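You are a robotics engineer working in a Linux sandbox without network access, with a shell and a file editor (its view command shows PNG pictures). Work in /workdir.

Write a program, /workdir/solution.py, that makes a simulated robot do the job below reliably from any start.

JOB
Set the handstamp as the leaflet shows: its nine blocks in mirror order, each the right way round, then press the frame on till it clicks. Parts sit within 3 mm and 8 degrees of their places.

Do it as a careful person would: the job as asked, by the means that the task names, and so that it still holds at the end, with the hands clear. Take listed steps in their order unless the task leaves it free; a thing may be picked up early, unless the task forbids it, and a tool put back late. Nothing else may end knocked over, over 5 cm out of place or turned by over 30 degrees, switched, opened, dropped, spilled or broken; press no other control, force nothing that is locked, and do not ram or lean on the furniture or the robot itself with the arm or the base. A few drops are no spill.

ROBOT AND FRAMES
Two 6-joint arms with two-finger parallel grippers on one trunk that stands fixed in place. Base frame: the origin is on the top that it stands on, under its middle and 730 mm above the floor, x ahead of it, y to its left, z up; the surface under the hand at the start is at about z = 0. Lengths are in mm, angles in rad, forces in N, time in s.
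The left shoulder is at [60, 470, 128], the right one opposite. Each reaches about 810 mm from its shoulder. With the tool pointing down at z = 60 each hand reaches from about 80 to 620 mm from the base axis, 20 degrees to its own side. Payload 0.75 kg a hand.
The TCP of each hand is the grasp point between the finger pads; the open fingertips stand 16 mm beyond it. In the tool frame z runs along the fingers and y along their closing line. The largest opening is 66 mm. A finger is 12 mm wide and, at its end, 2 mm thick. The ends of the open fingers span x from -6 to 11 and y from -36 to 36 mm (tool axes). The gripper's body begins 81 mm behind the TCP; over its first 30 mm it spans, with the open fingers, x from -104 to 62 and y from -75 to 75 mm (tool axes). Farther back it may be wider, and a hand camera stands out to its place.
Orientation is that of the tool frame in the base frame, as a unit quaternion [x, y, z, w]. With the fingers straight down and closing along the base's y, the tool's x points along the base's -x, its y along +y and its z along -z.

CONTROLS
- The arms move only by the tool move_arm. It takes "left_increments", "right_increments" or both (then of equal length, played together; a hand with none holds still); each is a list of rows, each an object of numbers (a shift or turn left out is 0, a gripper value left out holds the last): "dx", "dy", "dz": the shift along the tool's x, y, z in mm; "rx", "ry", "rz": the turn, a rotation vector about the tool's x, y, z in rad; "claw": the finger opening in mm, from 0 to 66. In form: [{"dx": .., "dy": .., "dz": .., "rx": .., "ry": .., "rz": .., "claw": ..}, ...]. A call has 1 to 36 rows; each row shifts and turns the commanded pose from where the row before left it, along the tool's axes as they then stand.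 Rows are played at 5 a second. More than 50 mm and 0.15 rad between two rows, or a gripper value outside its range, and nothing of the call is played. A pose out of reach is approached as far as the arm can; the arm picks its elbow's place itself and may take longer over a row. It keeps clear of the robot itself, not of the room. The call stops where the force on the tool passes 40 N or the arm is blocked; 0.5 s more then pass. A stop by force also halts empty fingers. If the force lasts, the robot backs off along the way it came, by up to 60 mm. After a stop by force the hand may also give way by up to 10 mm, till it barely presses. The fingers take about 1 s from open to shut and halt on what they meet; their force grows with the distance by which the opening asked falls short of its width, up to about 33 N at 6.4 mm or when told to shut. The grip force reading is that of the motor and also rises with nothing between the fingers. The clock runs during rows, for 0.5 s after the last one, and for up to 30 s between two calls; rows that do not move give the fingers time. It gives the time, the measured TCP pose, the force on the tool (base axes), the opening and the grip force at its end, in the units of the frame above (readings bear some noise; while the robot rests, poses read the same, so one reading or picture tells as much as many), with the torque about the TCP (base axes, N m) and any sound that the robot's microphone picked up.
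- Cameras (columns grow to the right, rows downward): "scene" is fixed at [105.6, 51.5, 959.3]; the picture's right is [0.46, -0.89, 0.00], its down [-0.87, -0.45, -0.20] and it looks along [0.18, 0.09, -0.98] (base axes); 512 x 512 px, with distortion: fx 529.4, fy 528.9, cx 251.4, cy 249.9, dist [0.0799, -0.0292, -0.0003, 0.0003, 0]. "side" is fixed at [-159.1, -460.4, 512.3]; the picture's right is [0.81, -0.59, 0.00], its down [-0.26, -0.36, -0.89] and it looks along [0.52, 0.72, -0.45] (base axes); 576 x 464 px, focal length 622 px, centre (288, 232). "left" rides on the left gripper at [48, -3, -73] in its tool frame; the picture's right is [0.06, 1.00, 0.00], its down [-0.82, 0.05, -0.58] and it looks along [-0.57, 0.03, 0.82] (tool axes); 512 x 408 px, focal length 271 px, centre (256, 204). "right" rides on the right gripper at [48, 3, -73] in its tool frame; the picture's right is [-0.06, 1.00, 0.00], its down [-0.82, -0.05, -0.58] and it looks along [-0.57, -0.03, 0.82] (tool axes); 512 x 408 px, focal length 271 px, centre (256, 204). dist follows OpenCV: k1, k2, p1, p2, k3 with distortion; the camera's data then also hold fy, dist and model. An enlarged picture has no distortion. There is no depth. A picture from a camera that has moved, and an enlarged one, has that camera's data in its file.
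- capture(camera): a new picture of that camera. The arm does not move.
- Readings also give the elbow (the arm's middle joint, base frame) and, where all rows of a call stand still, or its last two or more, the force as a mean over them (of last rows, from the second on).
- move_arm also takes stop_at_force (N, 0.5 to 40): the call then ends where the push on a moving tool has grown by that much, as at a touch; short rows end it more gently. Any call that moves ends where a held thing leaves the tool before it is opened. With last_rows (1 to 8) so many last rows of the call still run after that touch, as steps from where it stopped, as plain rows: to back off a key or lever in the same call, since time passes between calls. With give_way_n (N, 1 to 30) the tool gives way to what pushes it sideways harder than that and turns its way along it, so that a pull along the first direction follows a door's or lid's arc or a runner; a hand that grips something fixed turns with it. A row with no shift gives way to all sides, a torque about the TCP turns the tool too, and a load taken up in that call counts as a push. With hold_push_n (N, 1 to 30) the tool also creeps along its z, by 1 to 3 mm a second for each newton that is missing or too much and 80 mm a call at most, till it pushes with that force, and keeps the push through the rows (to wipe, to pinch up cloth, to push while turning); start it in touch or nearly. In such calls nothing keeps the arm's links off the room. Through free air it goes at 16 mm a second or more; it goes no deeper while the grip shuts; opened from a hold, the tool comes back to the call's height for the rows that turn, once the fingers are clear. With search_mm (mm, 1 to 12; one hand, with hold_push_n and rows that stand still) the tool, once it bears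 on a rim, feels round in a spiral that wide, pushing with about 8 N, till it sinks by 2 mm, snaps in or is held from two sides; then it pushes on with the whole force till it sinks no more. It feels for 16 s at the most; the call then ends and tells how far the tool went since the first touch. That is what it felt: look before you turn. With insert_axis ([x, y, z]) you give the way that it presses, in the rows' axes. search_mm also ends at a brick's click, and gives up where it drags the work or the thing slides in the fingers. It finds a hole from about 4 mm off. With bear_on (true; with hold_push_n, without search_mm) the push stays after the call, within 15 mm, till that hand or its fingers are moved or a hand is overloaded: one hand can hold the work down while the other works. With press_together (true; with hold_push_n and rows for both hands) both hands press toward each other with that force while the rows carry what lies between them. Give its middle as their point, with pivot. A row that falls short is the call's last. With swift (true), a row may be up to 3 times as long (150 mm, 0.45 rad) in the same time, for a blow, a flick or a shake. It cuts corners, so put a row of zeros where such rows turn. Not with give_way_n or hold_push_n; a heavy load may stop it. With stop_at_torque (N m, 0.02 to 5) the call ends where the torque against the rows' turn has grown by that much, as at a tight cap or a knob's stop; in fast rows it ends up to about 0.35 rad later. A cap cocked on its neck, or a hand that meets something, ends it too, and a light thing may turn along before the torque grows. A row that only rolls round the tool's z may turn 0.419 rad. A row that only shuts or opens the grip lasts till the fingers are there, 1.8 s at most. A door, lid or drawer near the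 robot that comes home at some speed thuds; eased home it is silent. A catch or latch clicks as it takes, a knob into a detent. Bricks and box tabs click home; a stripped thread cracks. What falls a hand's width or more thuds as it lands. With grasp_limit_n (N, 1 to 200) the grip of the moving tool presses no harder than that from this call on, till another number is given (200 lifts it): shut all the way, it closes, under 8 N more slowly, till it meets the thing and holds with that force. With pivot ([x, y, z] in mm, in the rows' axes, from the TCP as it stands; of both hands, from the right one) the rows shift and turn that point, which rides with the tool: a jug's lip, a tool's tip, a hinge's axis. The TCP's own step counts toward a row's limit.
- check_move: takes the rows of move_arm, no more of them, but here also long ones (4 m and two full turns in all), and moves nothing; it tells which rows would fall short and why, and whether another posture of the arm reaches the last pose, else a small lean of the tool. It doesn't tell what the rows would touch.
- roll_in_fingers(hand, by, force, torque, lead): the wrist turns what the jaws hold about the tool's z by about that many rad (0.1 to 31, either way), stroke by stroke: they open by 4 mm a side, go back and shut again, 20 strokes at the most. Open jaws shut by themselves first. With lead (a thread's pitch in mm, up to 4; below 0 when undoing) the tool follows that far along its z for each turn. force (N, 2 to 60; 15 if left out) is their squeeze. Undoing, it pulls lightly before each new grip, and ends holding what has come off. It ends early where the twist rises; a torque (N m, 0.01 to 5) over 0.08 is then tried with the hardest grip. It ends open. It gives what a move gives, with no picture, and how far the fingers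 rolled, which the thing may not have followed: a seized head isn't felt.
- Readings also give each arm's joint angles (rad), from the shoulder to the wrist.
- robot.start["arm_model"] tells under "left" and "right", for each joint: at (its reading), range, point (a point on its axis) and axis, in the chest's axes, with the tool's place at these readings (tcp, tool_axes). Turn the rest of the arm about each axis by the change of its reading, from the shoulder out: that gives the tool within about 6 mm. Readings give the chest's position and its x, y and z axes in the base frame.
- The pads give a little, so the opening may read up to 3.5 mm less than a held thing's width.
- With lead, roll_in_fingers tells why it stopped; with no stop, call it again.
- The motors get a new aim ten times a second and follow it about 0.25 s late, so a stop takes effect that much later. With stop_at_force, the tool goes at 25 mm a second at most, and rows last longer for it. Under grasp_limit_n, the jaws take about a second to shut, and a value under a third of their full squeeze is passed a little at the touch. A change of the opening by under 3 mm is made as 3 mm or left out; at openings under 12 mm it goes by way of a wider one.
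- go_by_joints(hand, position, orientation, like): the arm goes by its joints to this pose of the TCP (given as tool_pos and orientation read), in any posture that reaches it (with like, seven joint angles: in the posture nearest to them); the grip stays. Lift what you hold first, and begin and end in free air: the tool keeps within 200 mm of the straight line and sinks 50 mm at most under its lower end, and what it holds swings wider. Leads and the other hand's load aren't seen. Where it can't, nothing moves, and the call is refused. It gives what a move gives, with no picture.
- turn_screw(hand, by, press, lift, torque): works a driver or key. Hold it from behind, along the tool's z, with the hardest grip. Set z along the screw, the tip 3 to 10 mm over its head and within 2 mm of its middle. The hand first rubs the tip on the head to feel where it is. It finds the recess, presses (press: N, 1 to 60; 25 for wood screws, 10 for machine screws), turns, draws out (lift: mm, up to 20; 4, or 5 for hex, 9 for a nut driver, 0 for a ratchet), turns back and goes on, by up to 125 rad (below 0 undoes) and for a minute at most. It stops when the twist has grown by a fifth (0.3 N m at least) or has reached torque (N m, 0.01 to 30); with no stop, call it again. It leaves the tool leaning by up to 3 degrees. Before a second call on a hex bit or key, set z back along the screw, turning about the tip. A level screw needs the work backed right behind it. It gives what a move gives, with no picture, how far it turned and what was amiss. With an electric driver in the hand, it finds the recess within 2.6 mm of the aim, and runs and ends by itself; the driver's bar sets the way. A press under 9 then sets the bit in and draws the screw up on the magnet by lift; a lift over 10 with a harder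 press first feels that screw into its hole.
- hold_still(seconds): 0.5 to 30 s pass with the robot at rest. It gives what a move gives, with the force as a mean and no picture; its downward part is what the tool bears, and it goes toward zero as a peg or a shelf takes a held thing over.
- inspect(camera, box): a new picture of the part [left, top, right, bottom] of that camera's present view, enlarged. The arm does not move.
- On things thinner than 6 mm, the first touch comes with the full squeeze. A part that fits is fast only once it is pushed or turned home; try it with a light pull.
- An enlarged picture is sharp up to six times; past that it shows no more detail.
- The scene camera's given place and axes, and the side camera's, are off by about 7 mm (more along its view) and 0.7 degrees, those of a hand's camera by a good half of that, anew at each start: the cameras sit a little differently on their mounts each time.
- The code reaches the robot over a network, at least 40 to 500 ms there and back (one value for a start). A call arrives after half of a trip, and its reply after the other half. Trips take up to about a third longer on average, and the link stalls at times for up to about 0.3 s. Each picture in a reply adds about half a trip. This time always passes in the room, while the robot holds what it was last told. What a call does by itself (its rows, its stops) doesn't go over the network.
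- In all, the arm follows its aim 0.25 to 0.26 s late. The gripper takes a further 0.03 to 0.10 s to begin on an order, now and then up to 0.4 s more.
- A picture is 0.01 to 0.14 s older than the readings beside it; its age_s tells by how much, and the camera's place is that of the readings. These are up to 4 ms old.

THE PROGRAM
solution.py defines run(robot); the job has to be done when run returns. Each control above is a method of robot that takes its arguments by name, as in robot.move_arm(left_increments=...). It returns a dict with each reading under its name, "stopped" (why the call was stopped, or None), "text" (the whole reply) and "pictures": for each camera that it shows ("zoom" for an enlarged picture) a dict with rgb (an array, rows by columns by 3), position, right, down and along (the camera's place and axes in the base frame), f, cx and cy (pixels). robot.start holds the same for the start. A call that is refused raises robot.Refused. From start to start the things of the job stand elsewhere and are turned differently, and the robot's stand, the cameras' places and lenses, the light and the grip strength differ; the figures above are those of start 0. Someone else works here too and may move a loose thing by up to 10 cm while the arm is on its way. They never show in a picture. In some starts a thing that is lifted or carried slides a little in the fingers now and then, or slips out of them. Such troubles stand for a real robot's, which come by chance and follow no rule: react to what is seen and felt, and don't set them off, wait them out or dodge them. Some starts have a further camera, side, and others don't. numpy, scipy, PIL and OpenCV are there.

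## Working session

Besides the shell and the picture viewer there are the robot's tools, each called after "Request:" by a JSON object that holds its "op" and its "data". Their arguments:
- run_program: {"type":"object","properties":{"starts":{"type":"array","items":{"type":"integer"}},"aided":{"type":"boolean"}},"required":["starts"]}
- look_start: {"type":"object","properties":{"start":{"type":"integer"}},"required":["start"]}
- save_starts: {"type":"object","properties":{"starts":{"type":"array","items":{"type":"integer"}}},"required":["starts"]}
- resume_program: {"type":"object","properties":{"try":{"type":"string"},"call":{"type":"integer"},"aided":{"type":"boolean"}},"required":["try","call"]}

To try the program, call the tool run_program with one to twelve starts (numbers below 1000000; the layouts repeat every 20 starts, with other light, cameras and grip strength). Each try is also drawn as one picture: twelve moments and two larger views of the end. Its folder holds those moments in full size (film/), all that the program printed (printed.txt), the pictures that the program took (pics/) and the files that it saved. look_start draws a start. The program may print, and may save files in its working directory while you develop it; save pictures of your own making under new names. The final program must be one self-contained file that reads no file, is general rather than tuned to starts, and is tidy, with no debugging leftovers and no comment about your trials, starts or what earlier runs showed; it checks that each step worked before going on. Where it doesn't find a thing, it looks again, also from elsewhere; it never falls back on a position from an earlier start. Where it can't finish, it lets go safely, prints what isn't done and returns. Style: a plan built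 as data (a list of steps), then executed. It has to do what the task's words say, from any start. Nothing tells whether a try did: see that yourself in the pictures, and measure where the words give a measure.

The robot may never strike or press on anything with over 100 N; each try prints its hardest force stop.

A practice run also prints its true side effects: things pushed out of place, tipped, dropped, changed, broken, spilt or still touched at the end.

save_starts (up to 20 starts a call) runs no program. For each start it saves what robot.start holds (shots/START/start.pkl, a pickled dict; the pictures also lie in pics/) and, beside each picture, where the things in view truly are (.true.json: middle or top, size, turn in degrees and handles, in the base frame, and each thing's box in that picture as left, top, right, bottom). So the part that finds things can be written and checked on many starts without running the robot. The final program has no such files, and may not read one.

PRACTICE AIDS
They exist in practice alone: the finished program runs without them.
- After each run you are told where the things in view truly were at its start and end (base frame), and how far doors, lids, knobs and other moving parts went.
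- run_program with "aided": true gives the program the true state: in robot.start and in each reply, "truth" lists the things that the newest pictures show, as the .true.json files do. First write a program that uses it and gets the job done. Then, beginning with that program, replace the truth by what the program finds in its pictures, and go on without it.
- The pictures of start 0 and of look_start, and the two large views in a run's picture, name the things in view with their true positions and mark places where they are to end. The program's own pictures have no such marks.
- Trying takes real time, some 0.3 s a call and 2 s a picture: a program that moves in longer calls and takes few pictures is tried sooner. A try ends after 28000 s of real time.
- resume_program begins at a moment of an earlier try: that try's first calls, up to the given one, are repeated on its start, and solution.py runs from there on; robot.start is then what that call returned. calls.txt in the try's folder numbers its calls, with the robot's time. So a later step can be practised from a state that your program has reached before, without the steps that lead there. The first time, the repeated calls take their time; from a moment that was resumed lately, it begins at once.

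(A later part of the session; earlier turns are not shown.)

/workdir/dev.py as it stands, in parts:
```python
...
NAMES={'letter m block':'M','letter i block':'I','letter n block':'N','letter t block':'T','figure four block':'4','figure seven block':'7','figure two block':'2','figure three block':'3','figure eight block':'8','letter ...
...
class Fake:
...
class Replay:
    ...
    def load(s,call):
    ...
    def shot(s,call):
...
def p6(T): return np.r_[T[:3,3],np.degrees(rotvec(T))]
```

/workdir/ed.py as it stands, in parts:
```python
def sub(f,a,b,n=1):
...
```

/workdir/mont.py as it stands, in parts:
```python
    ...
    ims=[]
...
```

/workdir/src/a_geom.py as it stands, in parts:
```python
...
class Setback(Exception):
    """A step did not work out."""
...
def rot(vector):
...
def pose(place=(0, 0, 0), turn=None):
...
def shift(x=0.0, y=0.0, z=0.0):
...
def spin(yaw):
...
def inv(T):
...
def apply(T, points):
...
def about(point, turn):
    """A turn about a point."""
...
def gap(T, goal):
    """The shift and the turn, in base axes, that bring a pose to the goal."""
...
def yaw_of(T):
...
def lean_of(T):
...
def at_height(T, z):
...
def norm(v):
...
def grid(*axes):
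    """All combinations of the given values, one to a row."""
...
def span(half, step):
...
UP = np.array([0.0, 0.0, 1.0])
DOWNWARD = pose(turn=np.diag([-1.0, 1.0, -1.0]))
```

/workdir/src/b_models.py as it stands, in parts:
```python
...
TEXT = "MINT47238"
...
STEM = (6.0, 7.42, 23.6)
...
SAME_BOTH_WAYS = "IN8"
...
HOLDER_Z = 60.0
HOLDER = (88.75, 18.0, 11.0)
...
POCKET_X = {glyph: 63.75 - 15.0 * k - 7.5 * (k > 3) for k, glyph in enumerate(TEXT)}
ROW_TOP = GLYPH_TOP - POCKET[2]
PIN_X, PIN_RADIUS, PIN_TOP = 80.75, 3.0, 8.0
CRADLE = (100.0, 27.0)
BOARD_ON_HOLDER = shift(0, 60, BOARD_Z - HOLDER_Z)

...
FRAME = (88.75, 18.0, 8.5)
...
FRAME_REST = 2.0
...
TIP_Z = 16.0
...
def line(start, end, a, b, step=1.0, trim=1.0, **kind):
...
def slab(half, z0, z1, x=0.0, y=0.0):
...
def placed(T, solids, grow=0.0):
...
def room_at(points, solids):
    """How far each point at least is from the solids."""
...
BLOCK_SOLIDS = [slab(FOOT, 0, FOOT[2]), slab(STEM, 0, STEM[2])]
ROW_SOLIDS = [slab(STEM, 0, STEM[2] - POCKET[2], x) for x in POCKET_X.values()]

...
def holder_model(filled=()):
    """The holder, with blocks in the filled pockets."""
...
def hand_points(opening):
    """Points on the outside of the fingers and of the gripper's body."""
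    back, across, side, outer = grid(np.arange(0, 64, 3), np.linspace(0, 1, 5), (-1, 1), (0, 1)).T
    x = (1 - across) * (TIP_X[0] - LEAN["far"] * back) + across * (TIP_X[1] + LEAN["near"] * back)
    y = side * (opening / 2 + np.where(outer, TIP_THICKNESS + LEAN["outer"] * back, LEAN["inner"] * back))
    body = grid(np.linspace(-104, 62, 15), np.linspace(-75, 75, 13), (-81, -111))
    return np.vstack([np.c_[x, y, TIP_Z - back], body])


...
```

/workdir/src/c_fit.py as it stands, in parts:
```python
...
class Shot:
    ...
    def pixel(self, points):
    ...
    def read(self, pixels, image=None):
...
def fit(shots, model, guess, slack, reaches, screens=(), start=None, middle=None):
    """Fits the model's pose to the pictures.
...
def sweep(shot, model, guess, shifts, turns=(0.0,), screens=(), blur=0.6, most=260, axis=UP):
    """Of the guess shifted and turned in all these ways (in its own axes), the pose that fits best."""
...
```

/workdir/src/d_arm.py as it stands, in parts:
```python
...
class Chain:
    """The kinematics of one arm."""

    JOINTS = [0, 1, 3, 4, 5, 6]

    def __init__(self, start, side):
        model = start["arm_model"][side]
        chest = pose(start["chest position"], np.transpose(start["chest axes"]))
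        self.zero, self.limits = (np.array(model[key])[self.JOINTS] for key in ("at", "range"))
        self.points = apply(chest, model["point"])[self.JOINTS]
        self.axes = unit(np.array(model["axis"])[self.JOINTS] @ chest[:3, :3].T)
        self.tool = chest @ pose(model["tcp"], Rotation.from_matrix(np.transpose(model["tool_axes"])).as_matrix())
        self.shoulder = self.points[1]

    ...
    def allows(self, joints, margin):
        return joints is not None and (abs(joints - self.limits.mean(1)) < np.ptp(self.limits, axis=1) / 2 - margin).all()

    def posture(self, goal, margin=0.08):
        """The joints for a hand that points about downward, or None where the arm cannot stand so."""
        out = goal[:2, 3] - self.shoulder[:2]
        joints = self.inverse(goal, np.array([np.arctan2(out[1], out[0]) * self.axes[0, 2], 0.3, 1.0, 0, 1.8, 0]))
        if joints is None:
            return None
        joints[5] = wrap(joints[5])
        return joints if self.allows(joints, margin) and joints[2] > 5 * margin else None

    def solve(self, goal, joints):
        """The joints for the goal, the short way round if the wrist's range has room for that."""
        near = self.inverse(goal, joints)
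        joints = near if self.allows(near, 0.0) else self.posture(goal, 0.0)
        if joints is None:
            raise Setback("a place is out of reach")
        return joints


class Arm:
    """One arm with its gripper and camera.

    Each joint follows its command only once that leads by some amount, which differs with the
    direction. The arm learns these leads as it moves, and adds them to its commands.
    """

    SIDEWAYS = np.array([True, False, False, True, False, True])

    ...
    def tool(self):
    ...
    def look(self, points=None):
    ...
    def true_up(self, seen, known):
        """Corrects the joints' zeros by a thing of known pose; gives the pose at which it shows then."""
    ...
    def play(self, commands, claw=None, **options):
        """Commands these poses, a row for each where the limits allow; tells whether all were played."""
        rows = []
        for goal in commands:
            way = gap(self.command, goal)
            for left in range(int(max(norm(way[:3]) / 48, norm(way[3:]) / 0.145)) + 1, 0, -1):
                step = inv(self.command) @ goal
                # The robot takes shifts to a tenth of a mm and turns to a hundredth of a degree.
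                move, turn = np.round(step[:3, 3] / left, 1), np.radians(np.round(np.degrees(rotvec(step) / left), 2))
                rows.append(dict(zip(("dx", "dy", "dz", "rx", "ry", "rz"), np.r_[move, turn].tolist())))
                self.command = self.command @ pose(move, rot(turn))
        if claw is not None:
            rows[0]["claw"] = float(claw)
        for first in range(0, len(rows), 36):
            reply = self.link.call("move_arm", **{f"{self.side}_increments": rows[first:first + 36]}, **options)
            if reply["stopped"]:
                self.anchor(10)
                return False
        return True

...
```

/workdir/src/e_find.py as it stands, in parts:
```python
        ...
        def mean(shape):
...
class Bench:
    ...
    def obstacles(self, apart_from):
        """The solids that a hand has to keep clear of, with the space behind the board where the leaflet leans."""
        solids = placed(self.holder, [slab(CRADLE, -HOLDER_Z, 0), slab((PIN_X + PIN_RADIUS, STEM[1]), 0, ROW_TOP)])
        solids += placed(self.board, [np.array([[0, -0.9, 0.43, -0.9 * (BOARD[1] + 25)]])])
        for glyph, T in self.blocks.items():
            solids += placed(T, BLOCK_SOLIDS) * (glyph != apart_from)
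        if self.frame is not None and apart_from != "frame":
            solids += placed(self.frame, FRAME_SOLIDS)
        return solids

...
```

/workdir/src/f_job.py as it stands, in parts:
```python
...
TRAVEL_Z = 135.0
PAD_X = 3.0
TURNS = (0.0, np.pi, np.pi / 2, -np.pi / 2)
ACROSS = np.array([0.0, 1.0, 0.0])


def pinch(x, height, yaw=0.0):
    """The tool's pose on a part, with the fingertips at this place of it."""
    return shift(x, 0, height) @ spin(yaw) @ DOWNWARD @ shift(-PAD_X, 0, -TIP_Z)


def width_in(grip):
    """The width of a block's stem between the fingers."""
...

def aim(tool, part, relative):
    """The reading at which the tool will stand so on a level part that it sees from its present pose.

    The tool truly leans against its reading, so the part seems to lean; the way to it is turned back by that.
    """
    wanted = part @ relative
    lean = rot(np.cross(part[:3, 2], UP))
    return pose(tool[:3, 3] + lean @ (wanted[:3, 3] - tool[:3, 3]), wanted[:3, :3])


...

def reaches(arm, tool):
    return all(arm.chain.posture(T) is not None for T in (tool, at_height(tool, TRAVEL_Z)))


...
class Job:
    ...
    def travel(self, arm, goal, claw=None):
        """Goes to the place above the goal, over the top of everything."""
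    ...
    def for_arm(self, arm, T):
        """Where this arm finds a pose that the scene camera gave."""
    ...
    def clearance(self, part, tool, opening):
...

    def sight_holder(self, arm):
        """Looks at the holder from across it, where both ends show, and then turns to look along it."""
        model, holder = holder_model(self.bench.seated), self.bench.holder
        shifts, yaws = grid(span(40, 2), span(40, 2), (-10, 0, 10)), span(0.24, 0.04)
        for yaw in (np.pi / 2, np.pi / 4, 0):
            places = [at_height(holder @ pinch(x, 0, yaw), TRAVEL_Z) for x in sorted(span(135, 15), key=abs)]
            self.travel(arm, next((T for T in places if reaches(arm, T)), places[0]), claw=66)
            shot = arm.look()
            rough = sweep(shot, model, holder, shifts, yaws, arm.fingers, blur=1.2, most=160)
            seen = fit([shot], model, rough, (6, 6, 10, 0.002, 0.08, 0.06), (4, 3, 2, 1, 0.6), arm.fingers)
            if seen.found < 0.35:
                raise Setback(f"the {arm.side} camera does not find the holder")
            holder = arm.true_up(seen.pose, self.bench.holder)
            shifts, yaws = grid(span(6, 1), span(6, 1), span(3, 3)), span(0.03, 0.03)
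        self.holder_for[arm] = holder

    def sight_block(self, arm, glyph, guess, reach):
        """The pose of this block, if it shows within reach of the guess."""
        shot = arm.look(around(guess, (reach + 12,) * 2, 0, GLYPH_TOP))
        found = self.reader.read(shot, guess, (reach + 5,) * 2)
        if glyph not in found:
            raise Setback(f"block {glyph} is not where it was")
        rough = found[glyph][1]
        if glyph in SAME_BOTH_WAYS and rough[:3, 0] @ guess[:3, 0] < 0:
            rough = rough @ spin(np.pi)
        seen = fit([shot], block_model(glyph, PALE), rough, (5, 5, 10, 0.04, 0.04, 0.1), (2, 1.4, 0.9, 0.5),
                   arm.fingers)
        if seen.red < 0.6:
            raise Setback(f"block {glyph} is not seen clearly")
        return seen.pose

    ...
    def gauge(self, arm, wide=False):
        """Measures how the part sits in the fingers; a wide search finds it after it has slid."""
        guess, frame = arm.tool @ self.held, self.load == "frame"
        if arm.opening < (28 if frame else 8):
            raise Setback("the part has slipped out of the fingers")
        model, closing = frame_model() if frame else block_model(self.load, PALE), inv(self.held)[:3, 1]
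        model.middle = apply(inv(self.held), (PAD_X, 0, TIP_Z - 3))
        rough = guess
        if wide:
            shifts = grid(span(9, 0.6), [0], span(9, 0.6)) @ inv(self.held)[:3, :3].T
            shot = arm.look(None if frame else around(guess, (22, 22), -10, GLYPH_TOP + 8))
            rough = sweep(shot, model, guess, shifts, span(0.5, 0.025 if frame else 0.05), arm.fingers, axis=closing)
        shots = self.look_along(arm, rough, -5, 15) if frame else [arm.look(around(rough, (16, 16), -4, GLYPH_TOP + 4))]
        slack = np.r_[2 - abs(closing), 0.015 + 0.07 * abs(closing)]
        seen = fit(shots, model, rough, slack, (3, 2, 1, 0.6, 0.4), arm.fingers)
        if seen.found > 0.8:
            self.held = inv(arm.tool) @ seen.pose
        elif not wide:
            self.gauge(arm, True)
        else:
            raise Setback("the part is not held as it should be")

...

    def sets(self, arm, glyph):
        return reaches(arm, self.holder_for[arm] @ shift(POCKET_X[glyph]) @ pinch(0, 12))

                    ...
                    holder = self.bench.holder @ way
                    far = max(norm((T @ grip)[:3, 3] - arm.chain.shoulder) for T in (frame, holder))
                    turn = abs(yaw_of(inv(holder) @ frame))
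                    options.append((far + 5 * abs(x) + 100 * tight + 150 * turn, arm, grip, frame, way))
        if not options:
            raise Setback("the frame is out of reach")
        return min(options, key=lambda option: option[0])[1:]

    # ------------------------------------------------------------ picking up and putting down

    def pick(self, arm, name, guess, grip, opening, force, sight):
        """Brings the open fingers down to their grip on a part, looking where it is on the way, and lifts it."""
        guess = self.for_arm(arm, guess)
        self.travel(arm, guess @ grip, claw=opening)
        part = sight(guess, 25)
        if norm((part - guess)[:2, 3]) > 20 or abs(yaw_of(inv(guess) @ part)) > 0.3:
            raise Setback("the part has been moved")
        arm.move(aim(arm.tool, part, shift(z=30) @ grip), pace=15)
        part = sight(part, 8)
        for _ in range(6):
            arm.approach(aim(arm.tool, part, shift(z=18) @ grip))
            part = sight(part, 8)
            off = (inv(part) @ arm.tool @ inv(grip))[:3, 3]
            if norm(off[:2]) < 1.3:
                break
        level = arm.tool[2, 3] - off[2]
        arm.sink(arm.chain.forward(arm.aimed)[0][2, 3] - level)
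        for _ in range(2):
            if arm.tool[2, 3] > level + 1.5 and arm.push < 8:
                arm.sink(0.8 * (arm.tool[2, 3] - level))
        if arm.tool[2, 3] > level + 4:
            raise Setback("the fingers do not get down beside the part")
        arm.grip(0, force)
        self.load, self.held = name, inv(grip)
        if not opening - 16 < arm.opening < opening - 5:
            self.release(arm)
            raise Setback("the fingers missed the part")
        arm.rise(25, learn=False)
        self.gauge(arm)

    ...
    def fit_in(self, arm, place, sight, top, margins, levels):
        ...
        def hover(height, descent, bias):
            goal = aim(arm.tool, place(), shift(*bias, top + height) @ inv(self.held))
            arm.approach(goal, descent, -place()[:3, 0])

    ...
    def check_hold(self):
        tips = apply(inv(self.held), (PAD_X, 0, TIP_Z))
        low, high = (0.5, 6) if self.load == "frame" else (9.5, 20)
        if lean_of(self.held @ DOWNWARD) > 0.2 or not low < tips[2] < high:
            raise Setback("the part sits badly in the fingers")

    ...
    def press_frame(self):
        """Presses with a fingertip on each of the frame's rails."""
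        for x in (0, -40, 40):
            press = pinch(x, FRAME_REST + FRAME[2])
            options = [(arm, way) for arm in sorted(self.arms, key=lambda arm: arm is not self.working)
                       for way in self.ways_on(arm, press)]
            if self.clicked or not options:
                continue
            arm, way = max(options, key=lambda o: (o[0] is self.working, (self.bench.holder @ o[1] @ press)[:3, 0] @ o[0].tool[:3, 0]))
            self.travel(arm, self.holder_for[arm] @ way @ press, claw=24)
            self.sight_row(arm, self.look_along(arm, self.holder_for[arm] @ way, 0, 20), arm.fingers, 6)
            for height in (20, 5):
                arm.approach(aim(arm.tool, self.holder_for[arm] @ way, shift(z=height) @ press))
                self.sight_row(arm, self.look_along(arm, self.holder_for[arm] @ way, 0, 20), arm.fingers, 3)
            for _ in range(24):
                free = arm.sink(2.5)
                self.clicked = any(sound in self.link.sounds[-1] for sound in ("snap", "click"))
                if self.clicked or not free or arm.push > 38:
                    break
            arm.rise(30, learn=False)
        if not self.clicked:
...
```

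```bash
cd /workdir; cat t_plan.py | head -40; cat > t1.py <<'E'
from dev import *
for s in range(20):
    st=pickle.load(open(f'shots/{s}/start.pkl','rb'))
    c=Chain(st,'left');d=Chain(st,'right')
    if s==0:
        print(c.points,c.axes,c.limits,c.zero,c.tool,sep='\n');print(d.limits,d.axes[0])
    tr={}
    for f in glob.glob(f'shots/{s}/pics/*.true.json'):
        j=json.load(open(f))
        for t in (j if isinstance(j,list) else j.get('things',j)): tr[t['name']]=t
    print(s,c.shoulder,d.shoulder,tr['type holder']['centre'][:2],tr['retaining frame']['centre'][:2],tr['retaining frame']['yaw'],' '.join('%s%+d'%(NAMES[k],v['centre'][1]) for k,v in tr.items() if k in NAMES and NAMES[k] in TEXT))
E
python3 t1.py
```

```text
from dev import *
def truth(s):
    T=json.load(open(glob.glob(f'shots/{s}/**/*scene*.true.json',recursive=True)[0]))
    T=T if isinstance(T,list) else T.get('things',T)
    return {t['name']:t for t in T} if isinstance(T,list) else T
def job_for(s):
    start=pickle.load(open(f'shots/{s}/start.pkl','rb'));job=Job(Fake(start));T=truth(s)
    P=lambda t,z:shift(*t['centre'][:2],z)@spin(np.radians(t['yaw']))
    b=job.bench;b.holder=P(T['type holder'],60);b.frame=P(T['retaining frame'],10) if 'retaining frame' in T else None
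    b.blocks={NAMES[k]:P(t,10) for k,t in T.items() if k in NAMES}
    job.holder_for={a:b.holder for a in job.arms};return job
if __name__=='__main__':
  for s in range(20):
    job=job_for(s);out=[]
    for g in TEXT:
        if g not in job.bench.blocks: out.append(g+'?');continue
        txt=g
        for k in range(4):
            arm,grip,direct=job.plan_block(g);c=job.clearance(g,job.bench.blocks[g]@grip,width_in(grip)+8)
            q=p6(grip@inv(pinch(0,0)));txt+=arm.side[0]+('^' if q[2]>13 else '')+('x' if abs(abs(q[5])-90)<1 else '')+('(%.1f)'%c if c<3 else '')
            if direct: break
            job.bench.blocks[g]=job.free_spot(arm,g,grip)
        del job.bench.blocks[g];out.append(txt)
    arm,grip,frame,way=job.plan_frame()
    print(s,*out,'| F',arm.side[0],round(p6(grip@inv(pinch(0,0)))[0]),round(p6(frame)[5]),round(p6(job.bench.holder@way)[5]),'%.0f'%job.clearance('frame',frame@grip,48))
[[ 59.71 469.82  80.1 ]
 [ 59.71 469.82 128.1 ]
 [102.62 441.04 429.6 ]
 [266.87 331.11 460.2 ]
 [348.99 276.14 475.6 ]
 [347.99 276.64 370.8 ]]
[[ 0.    0.   -1.  ]
 [ 0.56  0.83  0.  ]
 [ 0.56  0.83  0.  ]
 [-0.82  0.55 -0.15]
 [ 0.56  0.83 -0.  ]
 [ 0.01 -0.01  1.  ]]
[[-3.05  3.05]
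 [-1.82  1.22]
 [ 0.03  3.11]
 [-3.05  3.05]
 [-1.83  2.2 ]
 [-3.05  3.05]]
[ 0.59 -0.03  1.44  0.    1.74  0.59]
[[ -1.    -0.    -0.01 347.19]
 [ -0.     1.     0.01 277.14]
 [  0.01   0.01  -1.   275.8 ]
 [  0.     0.     0.     1.  ]]
[[-3.05  3.05]
 [-1.82  1.22]
 [ 0.03  3.11]
 [-3.05  3.05]
 [-1.83  2.2 ]
 [-3.05  3.05]] [0. 0. 1.]
0 [ 59.71 469.82 128.1 ] [  60.09 -470.18  128.1 ] [270.0, 90.0] [420.0, 35.0] -114.0 M+278 I-3 N-56 T+295 4-115 7+240 2+323 3+243 8-115
1 [ 59.71 470.02 128.1 ] [  60.09 -469.98  128.1 ] [270.0, -60.0] [397.0, -133.0] 94.0 M+123 I-175 N-187 T+145 4-229 7+60 2+200 3+52 8-245
2 [ 59.71 470.22 128.1 ] [  60.09 -469.78  128.1 ] [220.0, 40.0] [328.0, -31.0] 90.0 M+252 I-76 N-134 T+245 4-165 7+170 2+300 3+190 8-165
3 [ 60.1 470.1 127.9] [  60.1 -469.9  127.9] [220.0, -10.0] [344.0, -84.0] -101.0 M+168 I-160 N-184 T+188 4-215 7+140 2+266 3+70 8-240
4 [ 60.  470.1 128. ] [  60.  -469.9  128. ] [170.0, -10.0] [302.0, 24.0] -68.0 M+187 I-130 N-149 T+189 4-202 7+116 2+221 3+109 8-215
5 [ 59.81 469.92 128.  ] [  60.19 -470.08  128.  ] [220.0, 40.0] [328.0, -42.0] 89.0 M+256 I-110 N-129 T+258 4-168 7+187 2+318 3+92 8-183
6 [ 60.  470.1 128.1] [  60.  -469.9  128.1] [270.0, -60.0] [407.0, -120.0] 65.0 M+156 I-143 N-182 T+145 4-265 7+75 2+232 3+90 8-269
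7 [ 59.8 469.9 128. ] [  59.8 -470.1  128. ] [220.0, -10.0] [336.0, -19.0] -45.0 M+173 I-160 N-160 T+195 4-215 7+142 2+341 3+125 8-224
8 [ 59.91 470.12 128.  ] [  60.29 -469.88  128.  ] [270.0, -60.0] [388.0, -74.0] -30.0 M+149 I-176 N-210 T+170 4-254 7+57 2+247 3+90 8-265
9 [ 60.01 470.02 127.9 ] [  60.39 -469.98  127.9 ] [220.0, -10.0] [378.0, 15.0] -77.0 M+167 I-114 N-160 T+195 4-176 7+140 2+313 3+119 8-216
10 [ 60.  469.9 128.1] [  60.  -470.1  128.1] [220.0, -60.0] [358.0, 3.0] -114.0 M+157 I-97 N-210 T+139 4-239 7+90 2+255 3+102 8-288
11 [ 59.71 470.12 128.2 ] [  60.09 -469.88  128.2 ] [220.0, -10.0] [381.0, 9.0] -102.0 M+143 I-118 N-128 T+195 4-215 7+108 2+317 3+105 8-225
12 [ 59.71 470.02 128.  ] [  60.09 -469.98  128.  ] [220.0, -60.0] [309.0, -25.0] 105.0 M+128 I-191 N-214 T+159 4-265 7+108 2+255 3+99 8-231
13 [ 59.71 469.92 127.9 ] [  60.09 -470.08  127.9 ] [270.0, -110.0] [411.0, -79.0] 97.0 M+63 I-293 N-279 T+118 4-315 7+17 2+150 3-53 8-315
14 [ 59.81 469.92 128.  ] [  60.19 -470.08  128.  ] [220.0, -10.0] [379.0, 63.0] 74.0 M+203 I-104 N-178 T+195 4-200 7+140 2+269 3+140 8-215
15 [ 60. 470. 128.] [  60. -470.  128.] [220.0, -10.0] [365.0, -44.0] 59.0 M+172 I-69 N-152 T+198 4-167 7+140 2+245 3+66 8-242
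16 [ 59.9 470.1 127.9] [  59.9 -469.9  127.9] [270.0, -10.0] [409.0, -68.0] 85.0 M+186 I-102 N-160 T+195 4-219 7+140 2+238 3+32 8-191
17 [ 60.2 469.9 127.9] [  60.2 -470.1  127.9] [270.0, -60.0] [416.0, 2.0] 89.0 M+139 I-176 N-210 T+145 4-276 7+107 2+264 3+64 8-265
18 [ 60.1 470.  128. ] [  60.1 -470.   128. ] [220.0, -10.0] [360.0, 10.0] -100.0 M+199 I-128 N-135 T+195 4-199 7+158 2+341 3+139 8-237
19 [ 60.1 469.9 127.9] [  60.1 -470.1  127.9] [170.0, -10.0] [260.0, -10.0] -90.0 M+163 I-132 N-160 T+195 4-191 7+140 2+311 3+140 8-212
```

```bash
cd /workdir; ls v | head -50; ls runs/002_start1/pics | head -30; ls runs/001*/pics | head -40
```

```text
a.png
b.png
c.png
d.png
sc0.png
sc12.png
sc18.png
sc6.png
top.png
000_left.json
000_left.png
000_right.json
000_right.png
000_scene.json
000_scene.png
000_side.json
000_side.png
003_zoom.json
003_zoom.png
004_zoom.json
004_zoom.png
005_zoom.json
005_zoom.png
006_zoom.json
006_zoom.png
008_zoom.json
008_zoom.png
009_zoom.json
009_zoom.png
010_zoom.json
010_zoom.png
012_right.json
012_right.png
013_zoom.json
013_zoom.png
016_right.json
016_right.png
017_zoom.json
017_zoom.pngls: cannot access 'runs/001*/pics': No such file or directory
```

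```bash
cd /workdir; ls runs | head -5; python3 mont.py v/a.png 4 320 $(ls runs/002_start1/pics/00[3-9]_zoom.png runs/002_start1/pics/010_zoom.png) start0/pics/000_side.png
```

```text
002_start1
003_start1
004_start1
005_start9
006_start2
```

View /workdir/v/a.png

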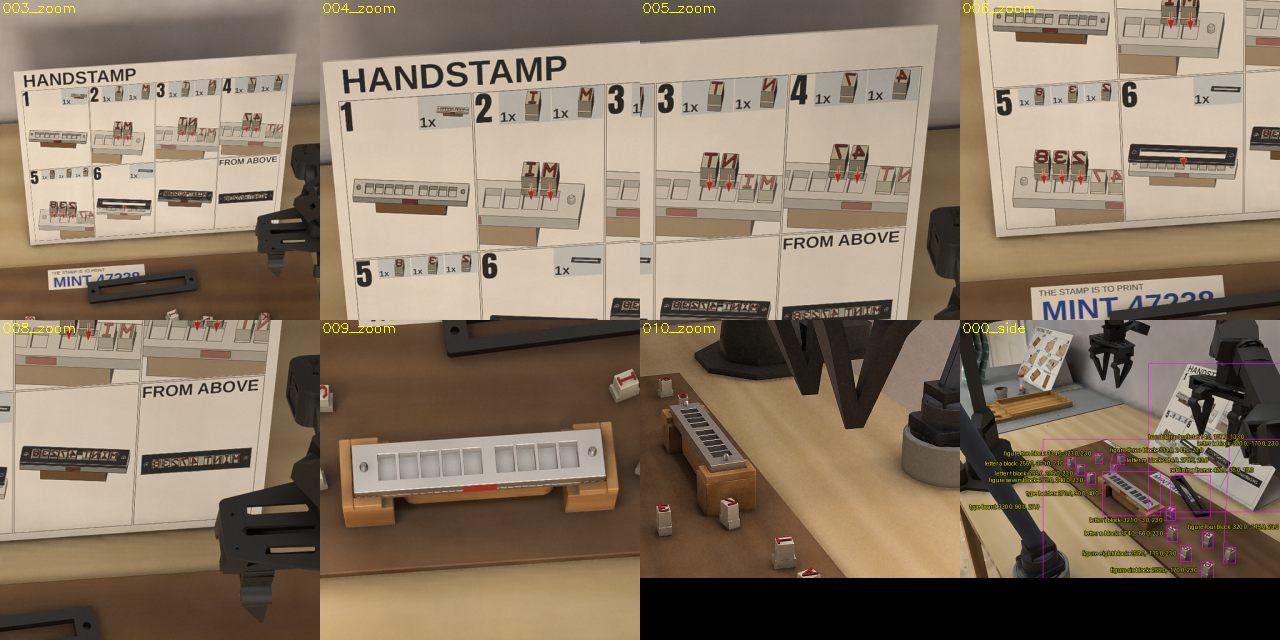

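```bash
cd /workdir; cat > t1.py <<'E'
from dev import *
rp=Replay('017',35)
ims=[]
for call in (27,35):
    sh,arm=rp.shot(call);H=rp.job.holder_for[arm]
    H=fit([sh],holder_model(),H,(6,6,10,.002,.08,.06),(4,3,2,1,.6),arm.fingers).pose
    print(apply(inv(H),sh.eye))
rp=Replay('014',None)
print(sorted(glob.glob(rp.dir+'/state*')))
for i,(n,kw,r) in enumerate(rp.R[:200]):
    if n=='inspect' and kw['camera']!='scene' and kw['box'][2]-kw['box'][0]>400: print(i+rp.first,kw,end=';')
E
python3 t1.py | cut -c1-1500; python3 - <<'E'
import json,glob
T=json.load(open(glob.glob('/workdir/shots/8/**/*scene*.true.json',recursive=True)[0]))
T=T if isinstance(T,list) else T.get('things',T)
for t in T:
    if 'type' in t['name'] or 'seven' in t['name'] or 'leaf' in t['name']: print(t)
E
python3 mont.py v/a.png 3 512 runs/017_start4/pics/023_zoom.png runs/017_start4/pics/025_zoom.png runs/017_start4/pics/035_zoom.png
```

```text
[-42.65   5.1  140.35]
[-50.51  -5.4  141.79]
['/workdir/runs/014_start3/state0000.pkl', '/workdir/runs/014_start3/state0006.pkl', '/workdir/runs/014_start3/state0008.pkl', '/workdir/runs/014_start3/state0020.pkl', '/workdir/runs/014_start3/state0036.pkl', '/workdir/runs/014_start3/state0090.pkl', '/workdir/runs/014_start3/state0125.pkl', '/workdir/runs/014_start3/state0160.pkl', '/workdir/runs/014_start3/state0193.pkl', '/workdir/runs/014_start3/state0227.pkl', '/workdir/runs/014_start3/state0255.pkl', '/workdir/runs/014_start3/state0281.pkl', '/workdir/runs/014_start3/state0308.pkl', '/workdir/runs/014_start3/state0350.pkl']
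22 {'camera': 'right', 'box': [0, 0, 512, 408]};24 {'camera': 'right', 'box': [0, 0, 512, 408]};27 {'camera': 'right', 'box': [0, 0, 512, 408]};31 {'camera': 'left', 'box': [0, 0, 512, 408]};33 {'camera': 'left', 'box': [0, 0, 512, 408]};36 {'camera': 'left', 'box': [0, 0, 512, 408]};
{'name': 'figure seven block', 'centre': [289.0, 57.0, 23.0], 'size': [12.0, 19.0, 26.0], 'yaw': -149.0, 'tilt': 0, 'foot_top_z': [10.0, 37.0], 'box': [217, 248, 230, 262]}
{'name': 'type holder', 'centre': [270.0, -60.0, 40.0], 'size': [178.0, 36.0, 56.0], 'yaw': -90.0, 'tilt': 0, 'foot_top_z': [12.0, 68.0], 'box': [238, 249, 341, 277]}
{'name': 'type board', 'centre': [330.0, -60.0, 27.0], 'size': [720.0, 240.0, 54.0], 'yaw': -90.0, 'tilt': 0, 'foot_top_z': [0.0, 54.0], 'box': [86, 174, 492, 315]}
{'name': 'handstamp leaflet', 'centre': [621.0, -144.0, 133.0], 'size': [420.0, 193.0, 265.0], 'yaw': -93.0, 'tilt': 0, 'foot_top_z': [0.0, 265.0], 'box': [228, -16, 493, 158]}[ WARN:0@0.023] global loadsave.cpp:275 findDecoder imread_('runs/017_start4/pics/025_zoom.png'): can't open/read file: check file path/integrity
Traceback (most recent call last):
  File "/workdir/mont.py", line 17, in <module>
    mont(sys.argv[4:],sys.argv[1],int(sys.argv[2]),int(sys.argv[3]))
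    ~~~~^^^^^^^^^^^^^^^^^^^^^^^^^^^^^^^^^^^^^^^^^^^^^^^^^^^^^^^^^^^^
  File "/workdir/mont.py", line 6, in mont
    s=size/max(i.shape[:2]); i=cv2.resize(i,None,fx=s,fy=s,interpolation=cv2.INTER_AREA if s<1 else cv2.INTER_CUBIC)
               ^^^^^^^
AttributeError: 'NoneType' object has no attribute 'shape'
```

View /workdir/v/a.png

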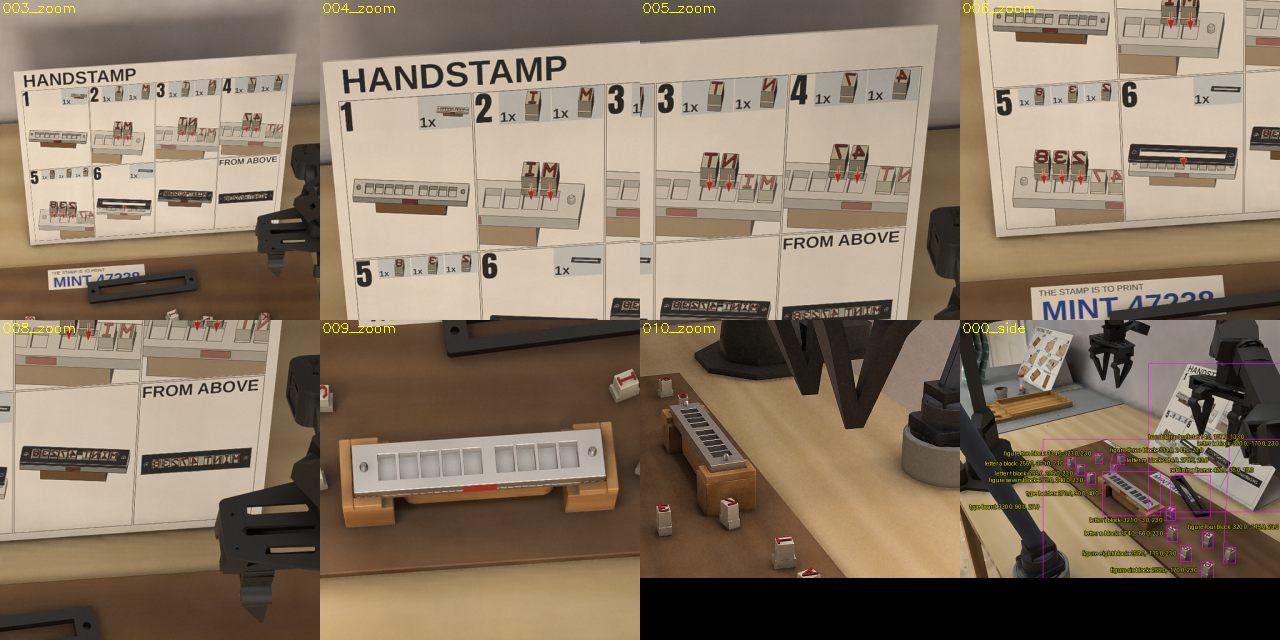

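```bash
cd /workdir; cat > t1.py <<'E'
from dev import *
rp=Replay('017',35)
ims=[]
def wire(im,sh,T,lo,hi,k):
    P=grid(*zip(lo,hi))
    for a in range(8):
        for b in range(a):
            if (P[a]!=P[b]).sum()==1:
                u,v=sh.pixel(apply(T,P[[a,b]]))*k
                cv2.line(im,tuple(int(x) for x in u),tuple(int(x) for x in v),(0,255,0),1,cv2.LINE_AA)
for call in (23,25,31,33):
    sh,arm=rp.shot(call);H=rp.job.holder_for[arm]
    m=holder_model();r=sweep(sh,m,H,grid(span(30,2),span(30,2),(-10,0,10)),span(.2,.04),arm.fingers,blur=1.2,most=160)
    H=fit([sh],m,r,(6,6,10,.002,.08,.06),(4,3,2,1,.6),arm.fingers).pose
    k=1.5*512/sh.size[0];im=cv2.resize(np.clip(sh.image*1.2,0,255).astype(np.uint8)[...,::-1],None,fx=k,fy=k,interpolation=cv2.INTER_CUBIC)
    for s in (1,-1): wire(im,sh,H,(s*66,-26,-50),(s*97,26,-6),k)
    ims.append(im[150:])
cv2.imwrite('v/a.png',np.vstack([np.hstack(ims[:2]),np.hstack(ims[2:])]))
E
python3 t1.py
```

```text
(no output)
```

View /workdir/v/a.png

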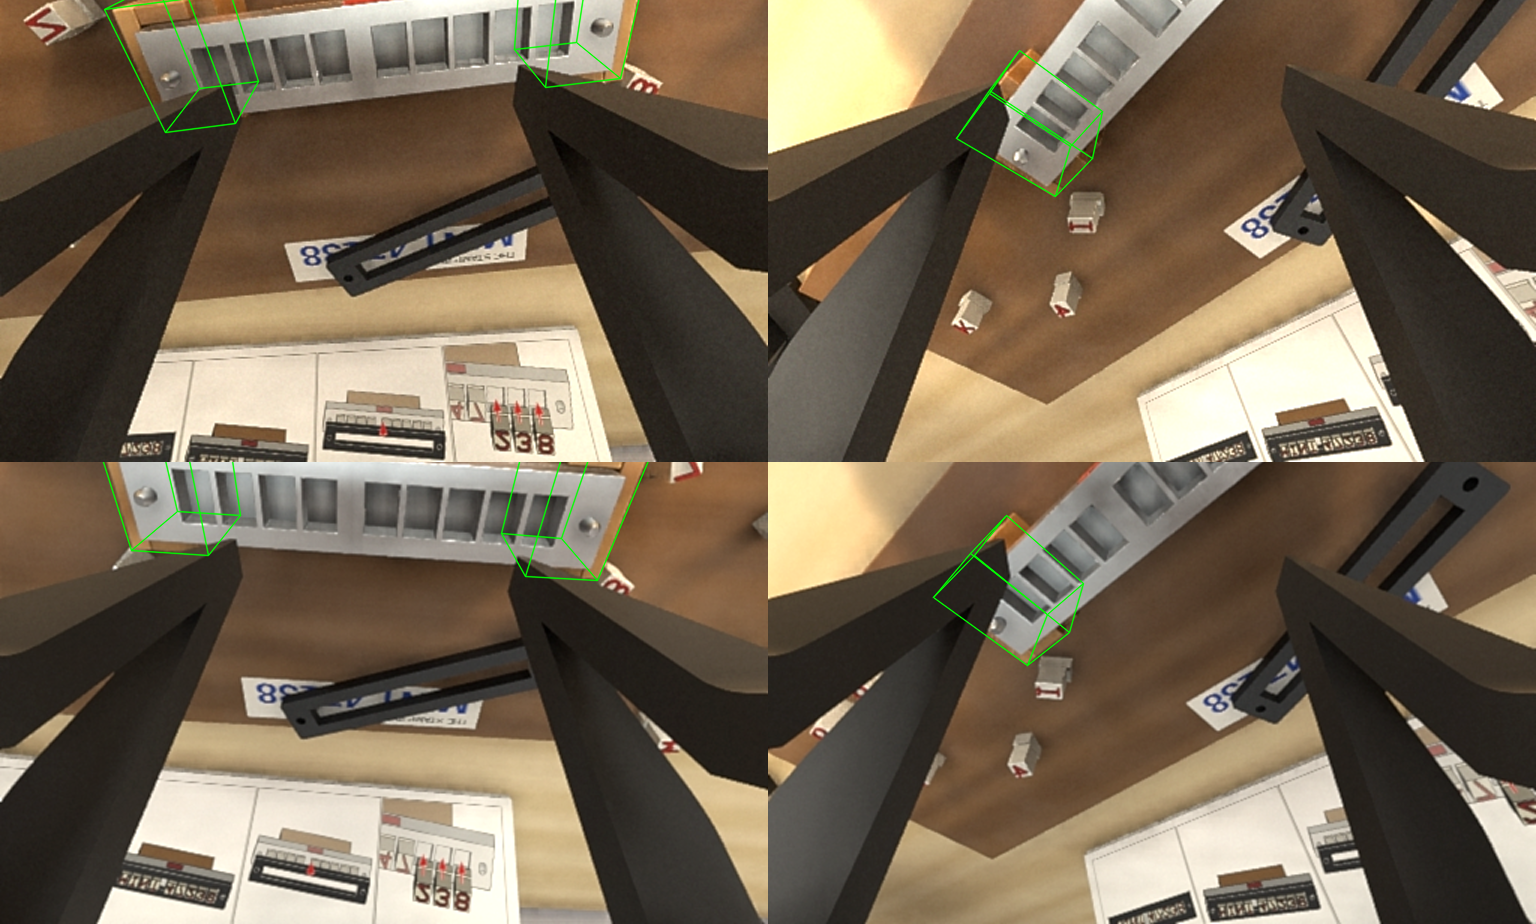

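```bash
cd /workdir; cat ed.py; cat > e1.py <<'E'
from ed import sub
sub('b','''CRADLE = (100.0, 27.0)
''','''CRADLE = (95.5, 25.0)
CRADLE_TOP = -6.0
''')
sub('b','''ROW_SOLIDS = [''','''HOLDER_SOLIDS = [slab(CRADLE, -HOLDER_Z, CRADLE_TOP), slab(HOLDER, -HOLDER[2], 0)]
ROW_SOLIDS = [''')
sub('b','''    """Points on the outside of the fingers and of the gripper's body."""''','''    """Points on the outside of the fingers, the camera and the gripper's body."""''')
sub('b','''    return np.vstack([np.c_[x, y, TIP_Z - back], body])''','''    camera = grid((32, 48, 64), (-18, 0, 18), (-66,))
    return np.vstack([np.c_[x, y, TIP_Z - back], camera, body])''')
sub('e','''[slab(CRADLE, -HOLDER_Z, 0), slab((PIN_X + PIN_RADIUS, STEM[1]), 0, ROW_TOP)]''','''HOLDER_SOLIDS + [slab((PIN_X + PIN_RADIUS, STEM[1]), 0, ROW_TOP)]''')
sub('d','''    JOINTS = [0, 1, 3, 4, 5, 6]
''','''    JOINTS = [0, 1, 3, 4, 5, 6]
    SWING = 1.324   # how far inward the first joint may aim, so that the arm keeps clear of the trunk
''')
sub('d','''        return joints is not None and (abs(joints - self.limits.mean(1)) < np.ptp(self.limits, axis=1) / 2 - margin).all()
''','''        room = np.ptp(self.limits, axis=1) / 2 - margin
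        return joints is not None and (abs(joints - self.limits.mean(1)) < room).all()
''')
sub('d','''    def posture(self, goal, margin=0.08):''','''    def posture(self, goal, margin=0.04):''')
sub('d','''joints[2] > 5 * margin''','''joints[2] > 10 * margin''')
sub('d','''            raise Setback("a place is out of reach")
        return joints
''','''            raise Setback("a place is out of reach")
        return np.r_[min(joints[0], self.SWING), joints[1:]]

    def eased(self, goal, pivot):
        """The goal, leaning about this point of the tool by as little as the first joint's swing calls for."""
        for lean in np.arange(0, 0.07, 0.005):
            leaning = about(apply(goal, pivot), (0, lean, 0)) @ goal
            joints = self.posture(leaning, 0.0)
            if joints is None or joints[0] < self.SWING:
                break
        return leaning
''')
sub('d','''            if reply["stopped"]:''','''            if reply["stopped"] or "out of reach" in reply["text"]:''')
sub('f','''TURNS = (0.0, np.pi, np.pi / 2, -np.pi / 2)
ACROSS = np.array([0.0, 1.0, 0.0])


def pinch(x, height, yaw=0.0):
    """The tool's pose on a part, with the fingertips at this place of it."""
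    return shift(x, 0, height) @ spin(yaw) @ DOWNWARD @ shift(-PAD_X, 0, -TIP_Z)
''','''FINGERTIPS = np.array([PAD_X, 0, TIP_Z])
TURNS = (0.0, np.pi, np.pi / 2, -np.pi / 2)
PITCHES = (0.0, 0.2, -0.13, -0.26, 0.4)


def pinch(x, height, yaw=0.0, pitch=0.0):
    """The tool's pose on a part, with the fingertips at this place of it; pitch leans it to its camera's side."""
    height += 4 * abs(pitch)
    return shift(x, 0, height) @ spin(yaw) @ DOWNWARD @ pose(turn=rot((0, -pitch, 0))) @ pose(-FINGERTIPS)


def pitch_cost(pitch):
    """Leaning away from the camera is the worse, as it hides a block's side."""
    return 300 * pitch if pitch > 0 else -500 * pitch
''')
sub('f','''def aim(tool, part, relative):''','''def aim(arm, part, relative, pivot=FINGERTIPS):''')
sub('f','''    wanted = part @ relative
    lean = rot(np.cross(part[:3, 2], UP))
    return pose(tool[:3, 3] + lean @ (wanted[:3, 3] - tool[:3, 3]), wanted[:3, :3])
''','''    here, wanted = arm.tool[:3, 3], part @ relative
    lean = rot(np.cross(part[:3, 2], UP))
    return arm.chain.eased(pose(here + lean @ (wanted[:3, 3] - here), wanted[:3, :3]), pivot)
''')
sub('f','''def reaches(arm, tool):
    return all(arm.chain.posture(T) is not None for T in (tool, at_height(tool, TRAVEL_Z)))
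''','''def strain(arm, tool):
    """What it costs the arm to come down to this pose: nothing while its swing has room, inf out of reach."""
    low, high = (arm.chain.posture(T) for T in (tool, at_height(tool, TRAVEL_Z)))
    if low is None or high is None or low[0] > Chain.SWING + 0.025:
        return np.inf
    return 8000 * max(low[0] + 0.012 - Chain.SWING, 0)


def reaches(arm, tool):
    return strain(arm, tool) < np.inf


def cheapest(options, otherwise):
    """Of options that begin with their cost, the rest of the best one."""
    best = min(options, key=lambda option: option[0], default=[np.inf])
    if best[0] == np.inf:
        raise Setback(otherwise)
    return best[1:]
''')
import re
s=open('src/f_job.py').read()
s=s.replace('aim(arm.tool,','aim(arm,')
a=s.index('    def sight_holder(');b=s.index('    def sight_block(')
s=s[:a]+'''    def sight_holder(self, arm):
        """Corrects the arm's kinematics by the holder, seen from across it and then along it.

        The narrow holder does not show how the hand leans across it. A swing of the first joint does,
        by the height that the holder seems to gain.
        """
        model, holder = holder_model(self.bench.seated), self.bench.holder
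        shifts, yaws = grid(span(40, 2), span(40, 2), (-10, 0, 10)), span(0.24, 0.04)
        spots = sorted(grid(span(135, 15), (0, 15, 30)), key=lambda spot: abs(spot[0]) + 3 * spot[1])
        for view, (yaw, swing) in enumerate(((np.pi / 2, 0), (np.pi / 4, 0), (0, -0.17), (0, 0))):
            places = (at_height(holder @ shift(*spot) @ pinch(0, 0, yaw), TRAVEL_Z) for spot in spots)
            place = next((T for T in places if strain(arm, T) == 0), None)
            if place is None:
                raise Setback(f"the holder is out of the {arm.side} arm's reach")
            before = arm.tool
            self.travel(arm, about(arm.chain.shoulder, swing * arm.chain.axes[0]) @ place, claw=66)
            shot = arm.look()
            rough = sweep(shot, model, holder, shifts, yaws, arm.fingers, blur=1.2, most=160)
            slack = (6, 6, 10, 0.002, 0.08 if view < 3 else 0.0005, 0.06)
            seen = fit([shot], model, rough, slack, (4, 3, 2, 1, 0.6), arm.fingers)
            if seen.found < 0.35:
                raise Setback(f"the {arm.side} camera does not find the holder")
            if view == 3:
                roll = (seen.pose - holder)[2, 3] / ((before - arm.tool)[:3, 3] @ holder[:3, 1])
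                seen.pose = seen.pose @ about((0, 0, 0), (roll.clip(-0.1, 0.1), 0, 0))
            holder = arm.true_up(seen.pose, self.bench.holder)
            shifts, yaws = grid(span(6, 1), span(6, 1), span(6, 3)), span(0.03, 0.03)
        self.holder_for[arm] = holder

'''+s[b:]
a=s.index('    def sets(');b=s.index('    # ------------------------------------------------------------ picking up')
s=s[:a]+'''    def setting_costs(self, arm, glyph):
        """The pitches with which this arm can bring a block to its pocket, and what each costs."""
        pocket = self.holder_for[arm] @ shift(POCKET_X[glyph])
        costs = {pitch: strain(arm, pocket @ pinch(0, 12, 0, pitch)) for pitch in PITCHES}
        return {pitch: cost + pitch_cost(pitch) for pitch, cost in costs.items() if cost < np.inf}

    def plan_block(self, glyph):
        """The arm and the grip for a block, and whether they take it straight to its pocket."""
        block, options = self.bench.blocks[glyph], []
        for arm in self.arms:
            setting = self.setting_costs(arm, glyph)
            for yaw, pitch in itertools.product(TURNS, PITCHES):
                direct = yaw in TURNS[:1 + (glyph in SAME_BOTH_WAYS)] and pitch in setting
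                cost = setting[pitch] if direct else 450 + 200 * (yaw in TURNS[2:]) + pitch_cost(pitch)
                cost += strain(arm, self.for_arm(arm, block) @ pinch(0, 12, yaw, pitch))
                cost += 0.3 * norm(block[:3, 3] - arm.chain.shoulder)
                for height in (12, 17) * (cost < np.inf):
                    grip = pinch(0, height, yaw, pitch)
                    tight = max(3 - self.clearance(glyph, block @ grip, width_in(grip) + 8), 0)
                    options.append((cost + 400 * tight + 25 * height, arm, grip, direct))
        return cheapest(options, f"block {glyph} is out of reach")

    def free_spot(self, arm, glyph, grip):
        """Where to stand a block so that it can be taken straight to its pocket."""
        spots = apply(self.bench.board, grid(span(300, 10), np.arange(-100, 71, 10), [0]))
        room = room_at(spots + 5 * UP, self.bench.obstacles(glyph))
        setter, pitch = cheapest([(cost, other, pitch) for other in self.arms
                                  for pitch, cost in self.setting_costs(other, glyph).items()] + [(1e6, arm, 0)], "")
        takers = ((arm, grip), (setter, pinch(0, 12, 0, pitch)))
        far = np.max([np.linalg.norm(spots - other.chain.shoulder, axis=1) for other, _ in takers], 0)
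        for spot in spots[np.argsort(0.05 * abs(far - 400) + (far - 540).clip(0) - room.clip(max=45))[:80]]:
            for yaw in TURNS:
                T = pose(spot) @ spin(yaw_of(self.bench.holder) + yaw)
                if all(self.clearance(glyph, T @ hold, 26) > 8 and strain(other, self.for_arm(other, T) @ hold) == 0
                       for other, hold in takers):
                    return T
        raise Setback(f"there is no room to put block {glyph} down")

    def ways_on(self, xs, height):
        """The cost, arm, grip and way round of the ways to bring a hand onto the frame on the holder."""
        for arm, x, yaw, pitch in itertools.product(self.arms, xs, TURNS[:2], (0.0, 0.2, 0.4)):
            grip = pinch(x, height, 0, pitch)
            cost = strain(arm, self.holder_for[arm] @ spin(yaw) @ grip) + pitch_cost(pitch) + 5 * abs(x)
            if cost < np.inf:
                yield cost, arm, grip, spin(yaw)

    def plan_frame(self):
        """The arm, the grip, the frame's pose for that grip, and its way round on the holder."""
        options = []
        for (cost, arm, grip, way), yaw in itertools.product(self.ways_on((0, -15, -30, -45, 25), 2), TURNS[:2]):
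            frame, holder = self.bench.frame @ spin(yaw), self.bench.holder @ way
            cost += strain(arm, self.for_arm(arm, frame) @ grip) + 150 * abs(yaw_of(inv(holder) @ frame))
            cost += max(norm((T @ grip)[:3, 3] - arm.chain.shoulder) for T in (frame, holder))
            tight = max(4 - self.clearance("frame", frame @ grip, 48), 0)
            options.append((cost + 100 * tight, arm, grip, frame, way))
        return cheapest(options, "the frame is out of reach")

'''+s[b:]
a=s.index('        for x in (0, -40, 40):');b=s.index('            self.travel(arm, self.holder_for[arm] @ way @ press, claw=24)')
s=s[:a]+'''        for x in (0, -40, 40):
            options = [(cost + 100 * norm(gap(arm.tool, self.bench.holder @ way @ press)[3:])
                        + 100 * (arm is not self.working), arm, press, way)
                       for cost, arm, press, way in self.ways_on([x], FRAME_REST + FRAME[2])]
            if self.clicked or not options:
                continue
            arm, press, way = cheapest(options, "the frame is out of reach")
'''+s[b:]
open('src/f_job.py','w').write(s)
sub('f','''            if norm(off[:2]) < 1.3:
                break
''','''            if norm(off[:2]) < 1.3:
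                break
        if norm(off[:2]) > 2.5:
            raise Setback("the fingers do not get over the part")
''')
sub('f','''shift(*bias, top + height) @ inv(self.held))''','''shift(*bias, top + height) @ inv(self.held), self.held[:3, 3])''')
sub('f','''        tips = apply(inv(self.held), (PAD_X, 0, TIP_Z))
''','''        tips, pitch = apply(inv(self.held), FINGERTIPS), np.arctan2(-self.held[0, 2], -self.held[2, 2])
''')
sub('f','''lean_of(self.held @ DOWNWARD) > 0.2 or not low''','''not -0.33 < pitch < 0.55 or not low''')
sub('f','''(PAD_X, 0, TIP_Z - 3))''','''FINGERTIPS - 3 * UP)''')
sub('f','''(2, 1.4, 0.9, 0.5),
                   arm.fingers)''','''(2, 1.4, 0.9, 0.5),
                   arm.fingers + placed(self.holder_for[arm], HOLDER_SOLIDS))''')
E
python3 e1.py; cat > t_plan.py <<'E'
from dev import *
import time
def truth(s):
    T=json.load(open(glob.glob(f'shots/{s}/**/*scene*.true.json',recursive=True)[0]))
    T=T if isinstance(T,list) else T.get('things',T)
    return {t['name']:t for t in T} if isinstance(T,list) else T
def job_for(s):
    start=pickle.load(open(f'shots/{s}/start.pkl','rb'));job=Job(Fake(start));T=truth(s)
    P=lambda t,z:shift(*t['centre'][:2],z)@spin(np.radians(t['yaw']))
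    b=job.bench;b.holder=P(T['type holder'],60);b.frame=P(T['retaining frame'],10) if 'retaining frame' in T else None
    b.blocks={NAMES[k]:P(t,10) for k,t in T.items() if k in NAMES}
    job.holder_for={a:b.holder for a in job.arms};return job
def desc(grip):
    p=np.degrees(np.arctan2(-inv(grip)[0,2],-inv(grip)[2,2]))
    return ('^' if apply(grip,FINGERTIPS)[2]>15 else '')+('x' if abs(grip[1,1])<.5 else '')+('%+.0f'%p if abs(p)>1 else '')
if __name__=='__main__':
  for s in map(int,sys.argv[1:]) if sys.argv[1:] else range(20):
    job=job_for(s);out=[];t0=time.time()
    for g in TEXT:
        if g not in job.bench.blocks: out.append(g+'?');continue
        txt=g
        for k in range(4):
            arm,grip,direct=job.plan_block(g);c=job.clearance(g,job.bench.blocks[g]@grip,width_in(grip)+8)
            txt+=arm.side[0]+desc(grip)+('(%.1f)'%c if c<3 else '')
            if direct: break
            job.bench.blocks[g]=job.free_spot(arm,g,grip)
        del job.bench.blocks[g];out.append(txt)
    arm,grip,frame,way=job.plan_frame()
    print(s,*out,'| F',arm.side[0],desc(grip),round(apply(grip,FINGERTIPS)[0]),round(p6(frame)[5]),round(p6(job.bench.holder@way)[5]),'%.0f'%job.clearance('frame',frame@grip,48),'t%.0f'%(time.time()-t0),flush=True)
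E
(python3 t_plan.py 0 1 2 3 4 5 6 7 8 9 > /tmp/a.txt 2>&1 & python3 t_plan.py 10 11 12 13 14 15 16 17 18 19 >/tmp/b.txt 2>&1; wait); cat /tmp/a.txt /tmp/b.txt
```

```text
def sub(f,a,b,n=1):
    f={'a':'a_geom','b':'b_models','c':'c_fit','d':'d_arm','e':'e_find','f':'f_job'}.get(f,f)
    f=f if '.' in f else f'/workdir/src/{f}.py'
    s=open(f).read(); assert a in s,(f,a[:70]); open(f,'w').write(s.replace(a,b) if n==0 else s.replace(a,b,n))
Traceback (most recent call last):
  File "/workdir/t_plan.py", line 23, in <module>
    arm,grip,direct=job.plan_block(g);c=job.clearance(g,job.bench.blocks[g]@grip,width_in(grip)+8)
                    ~~~~~~~~~~~~~~^^^
  File "/workdir/src/f_job.py", line 247, in plan_block
    for height in (12, 17) * (cost < np.inf):
                  ~~~~~~~~~^~~~~~~~~~~~~~~~~
TypeError: can't multiply sequence by non-int of type 'numpy.bool'
Traceback (most recent call last):
  File "/workdir/t_plan.py", line 23, in <module>
    arm,grip,direct=job.plan_block(g);c=job.clearance(g,job.bench.blocks[g]@grip,width_in(grip)+8)
                    ~~~~~~~~~~~~~~^^^
  File "/workdir/src/f_job.py", line 247, in plan_block
    for height in (12, 17) * (cost < np.inf):
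                  ~~~~~~~~~^~~~~~~~~~~~~~~~~
TypeError: can't multiply sequence by non-int of type 'numpy.bool'
```

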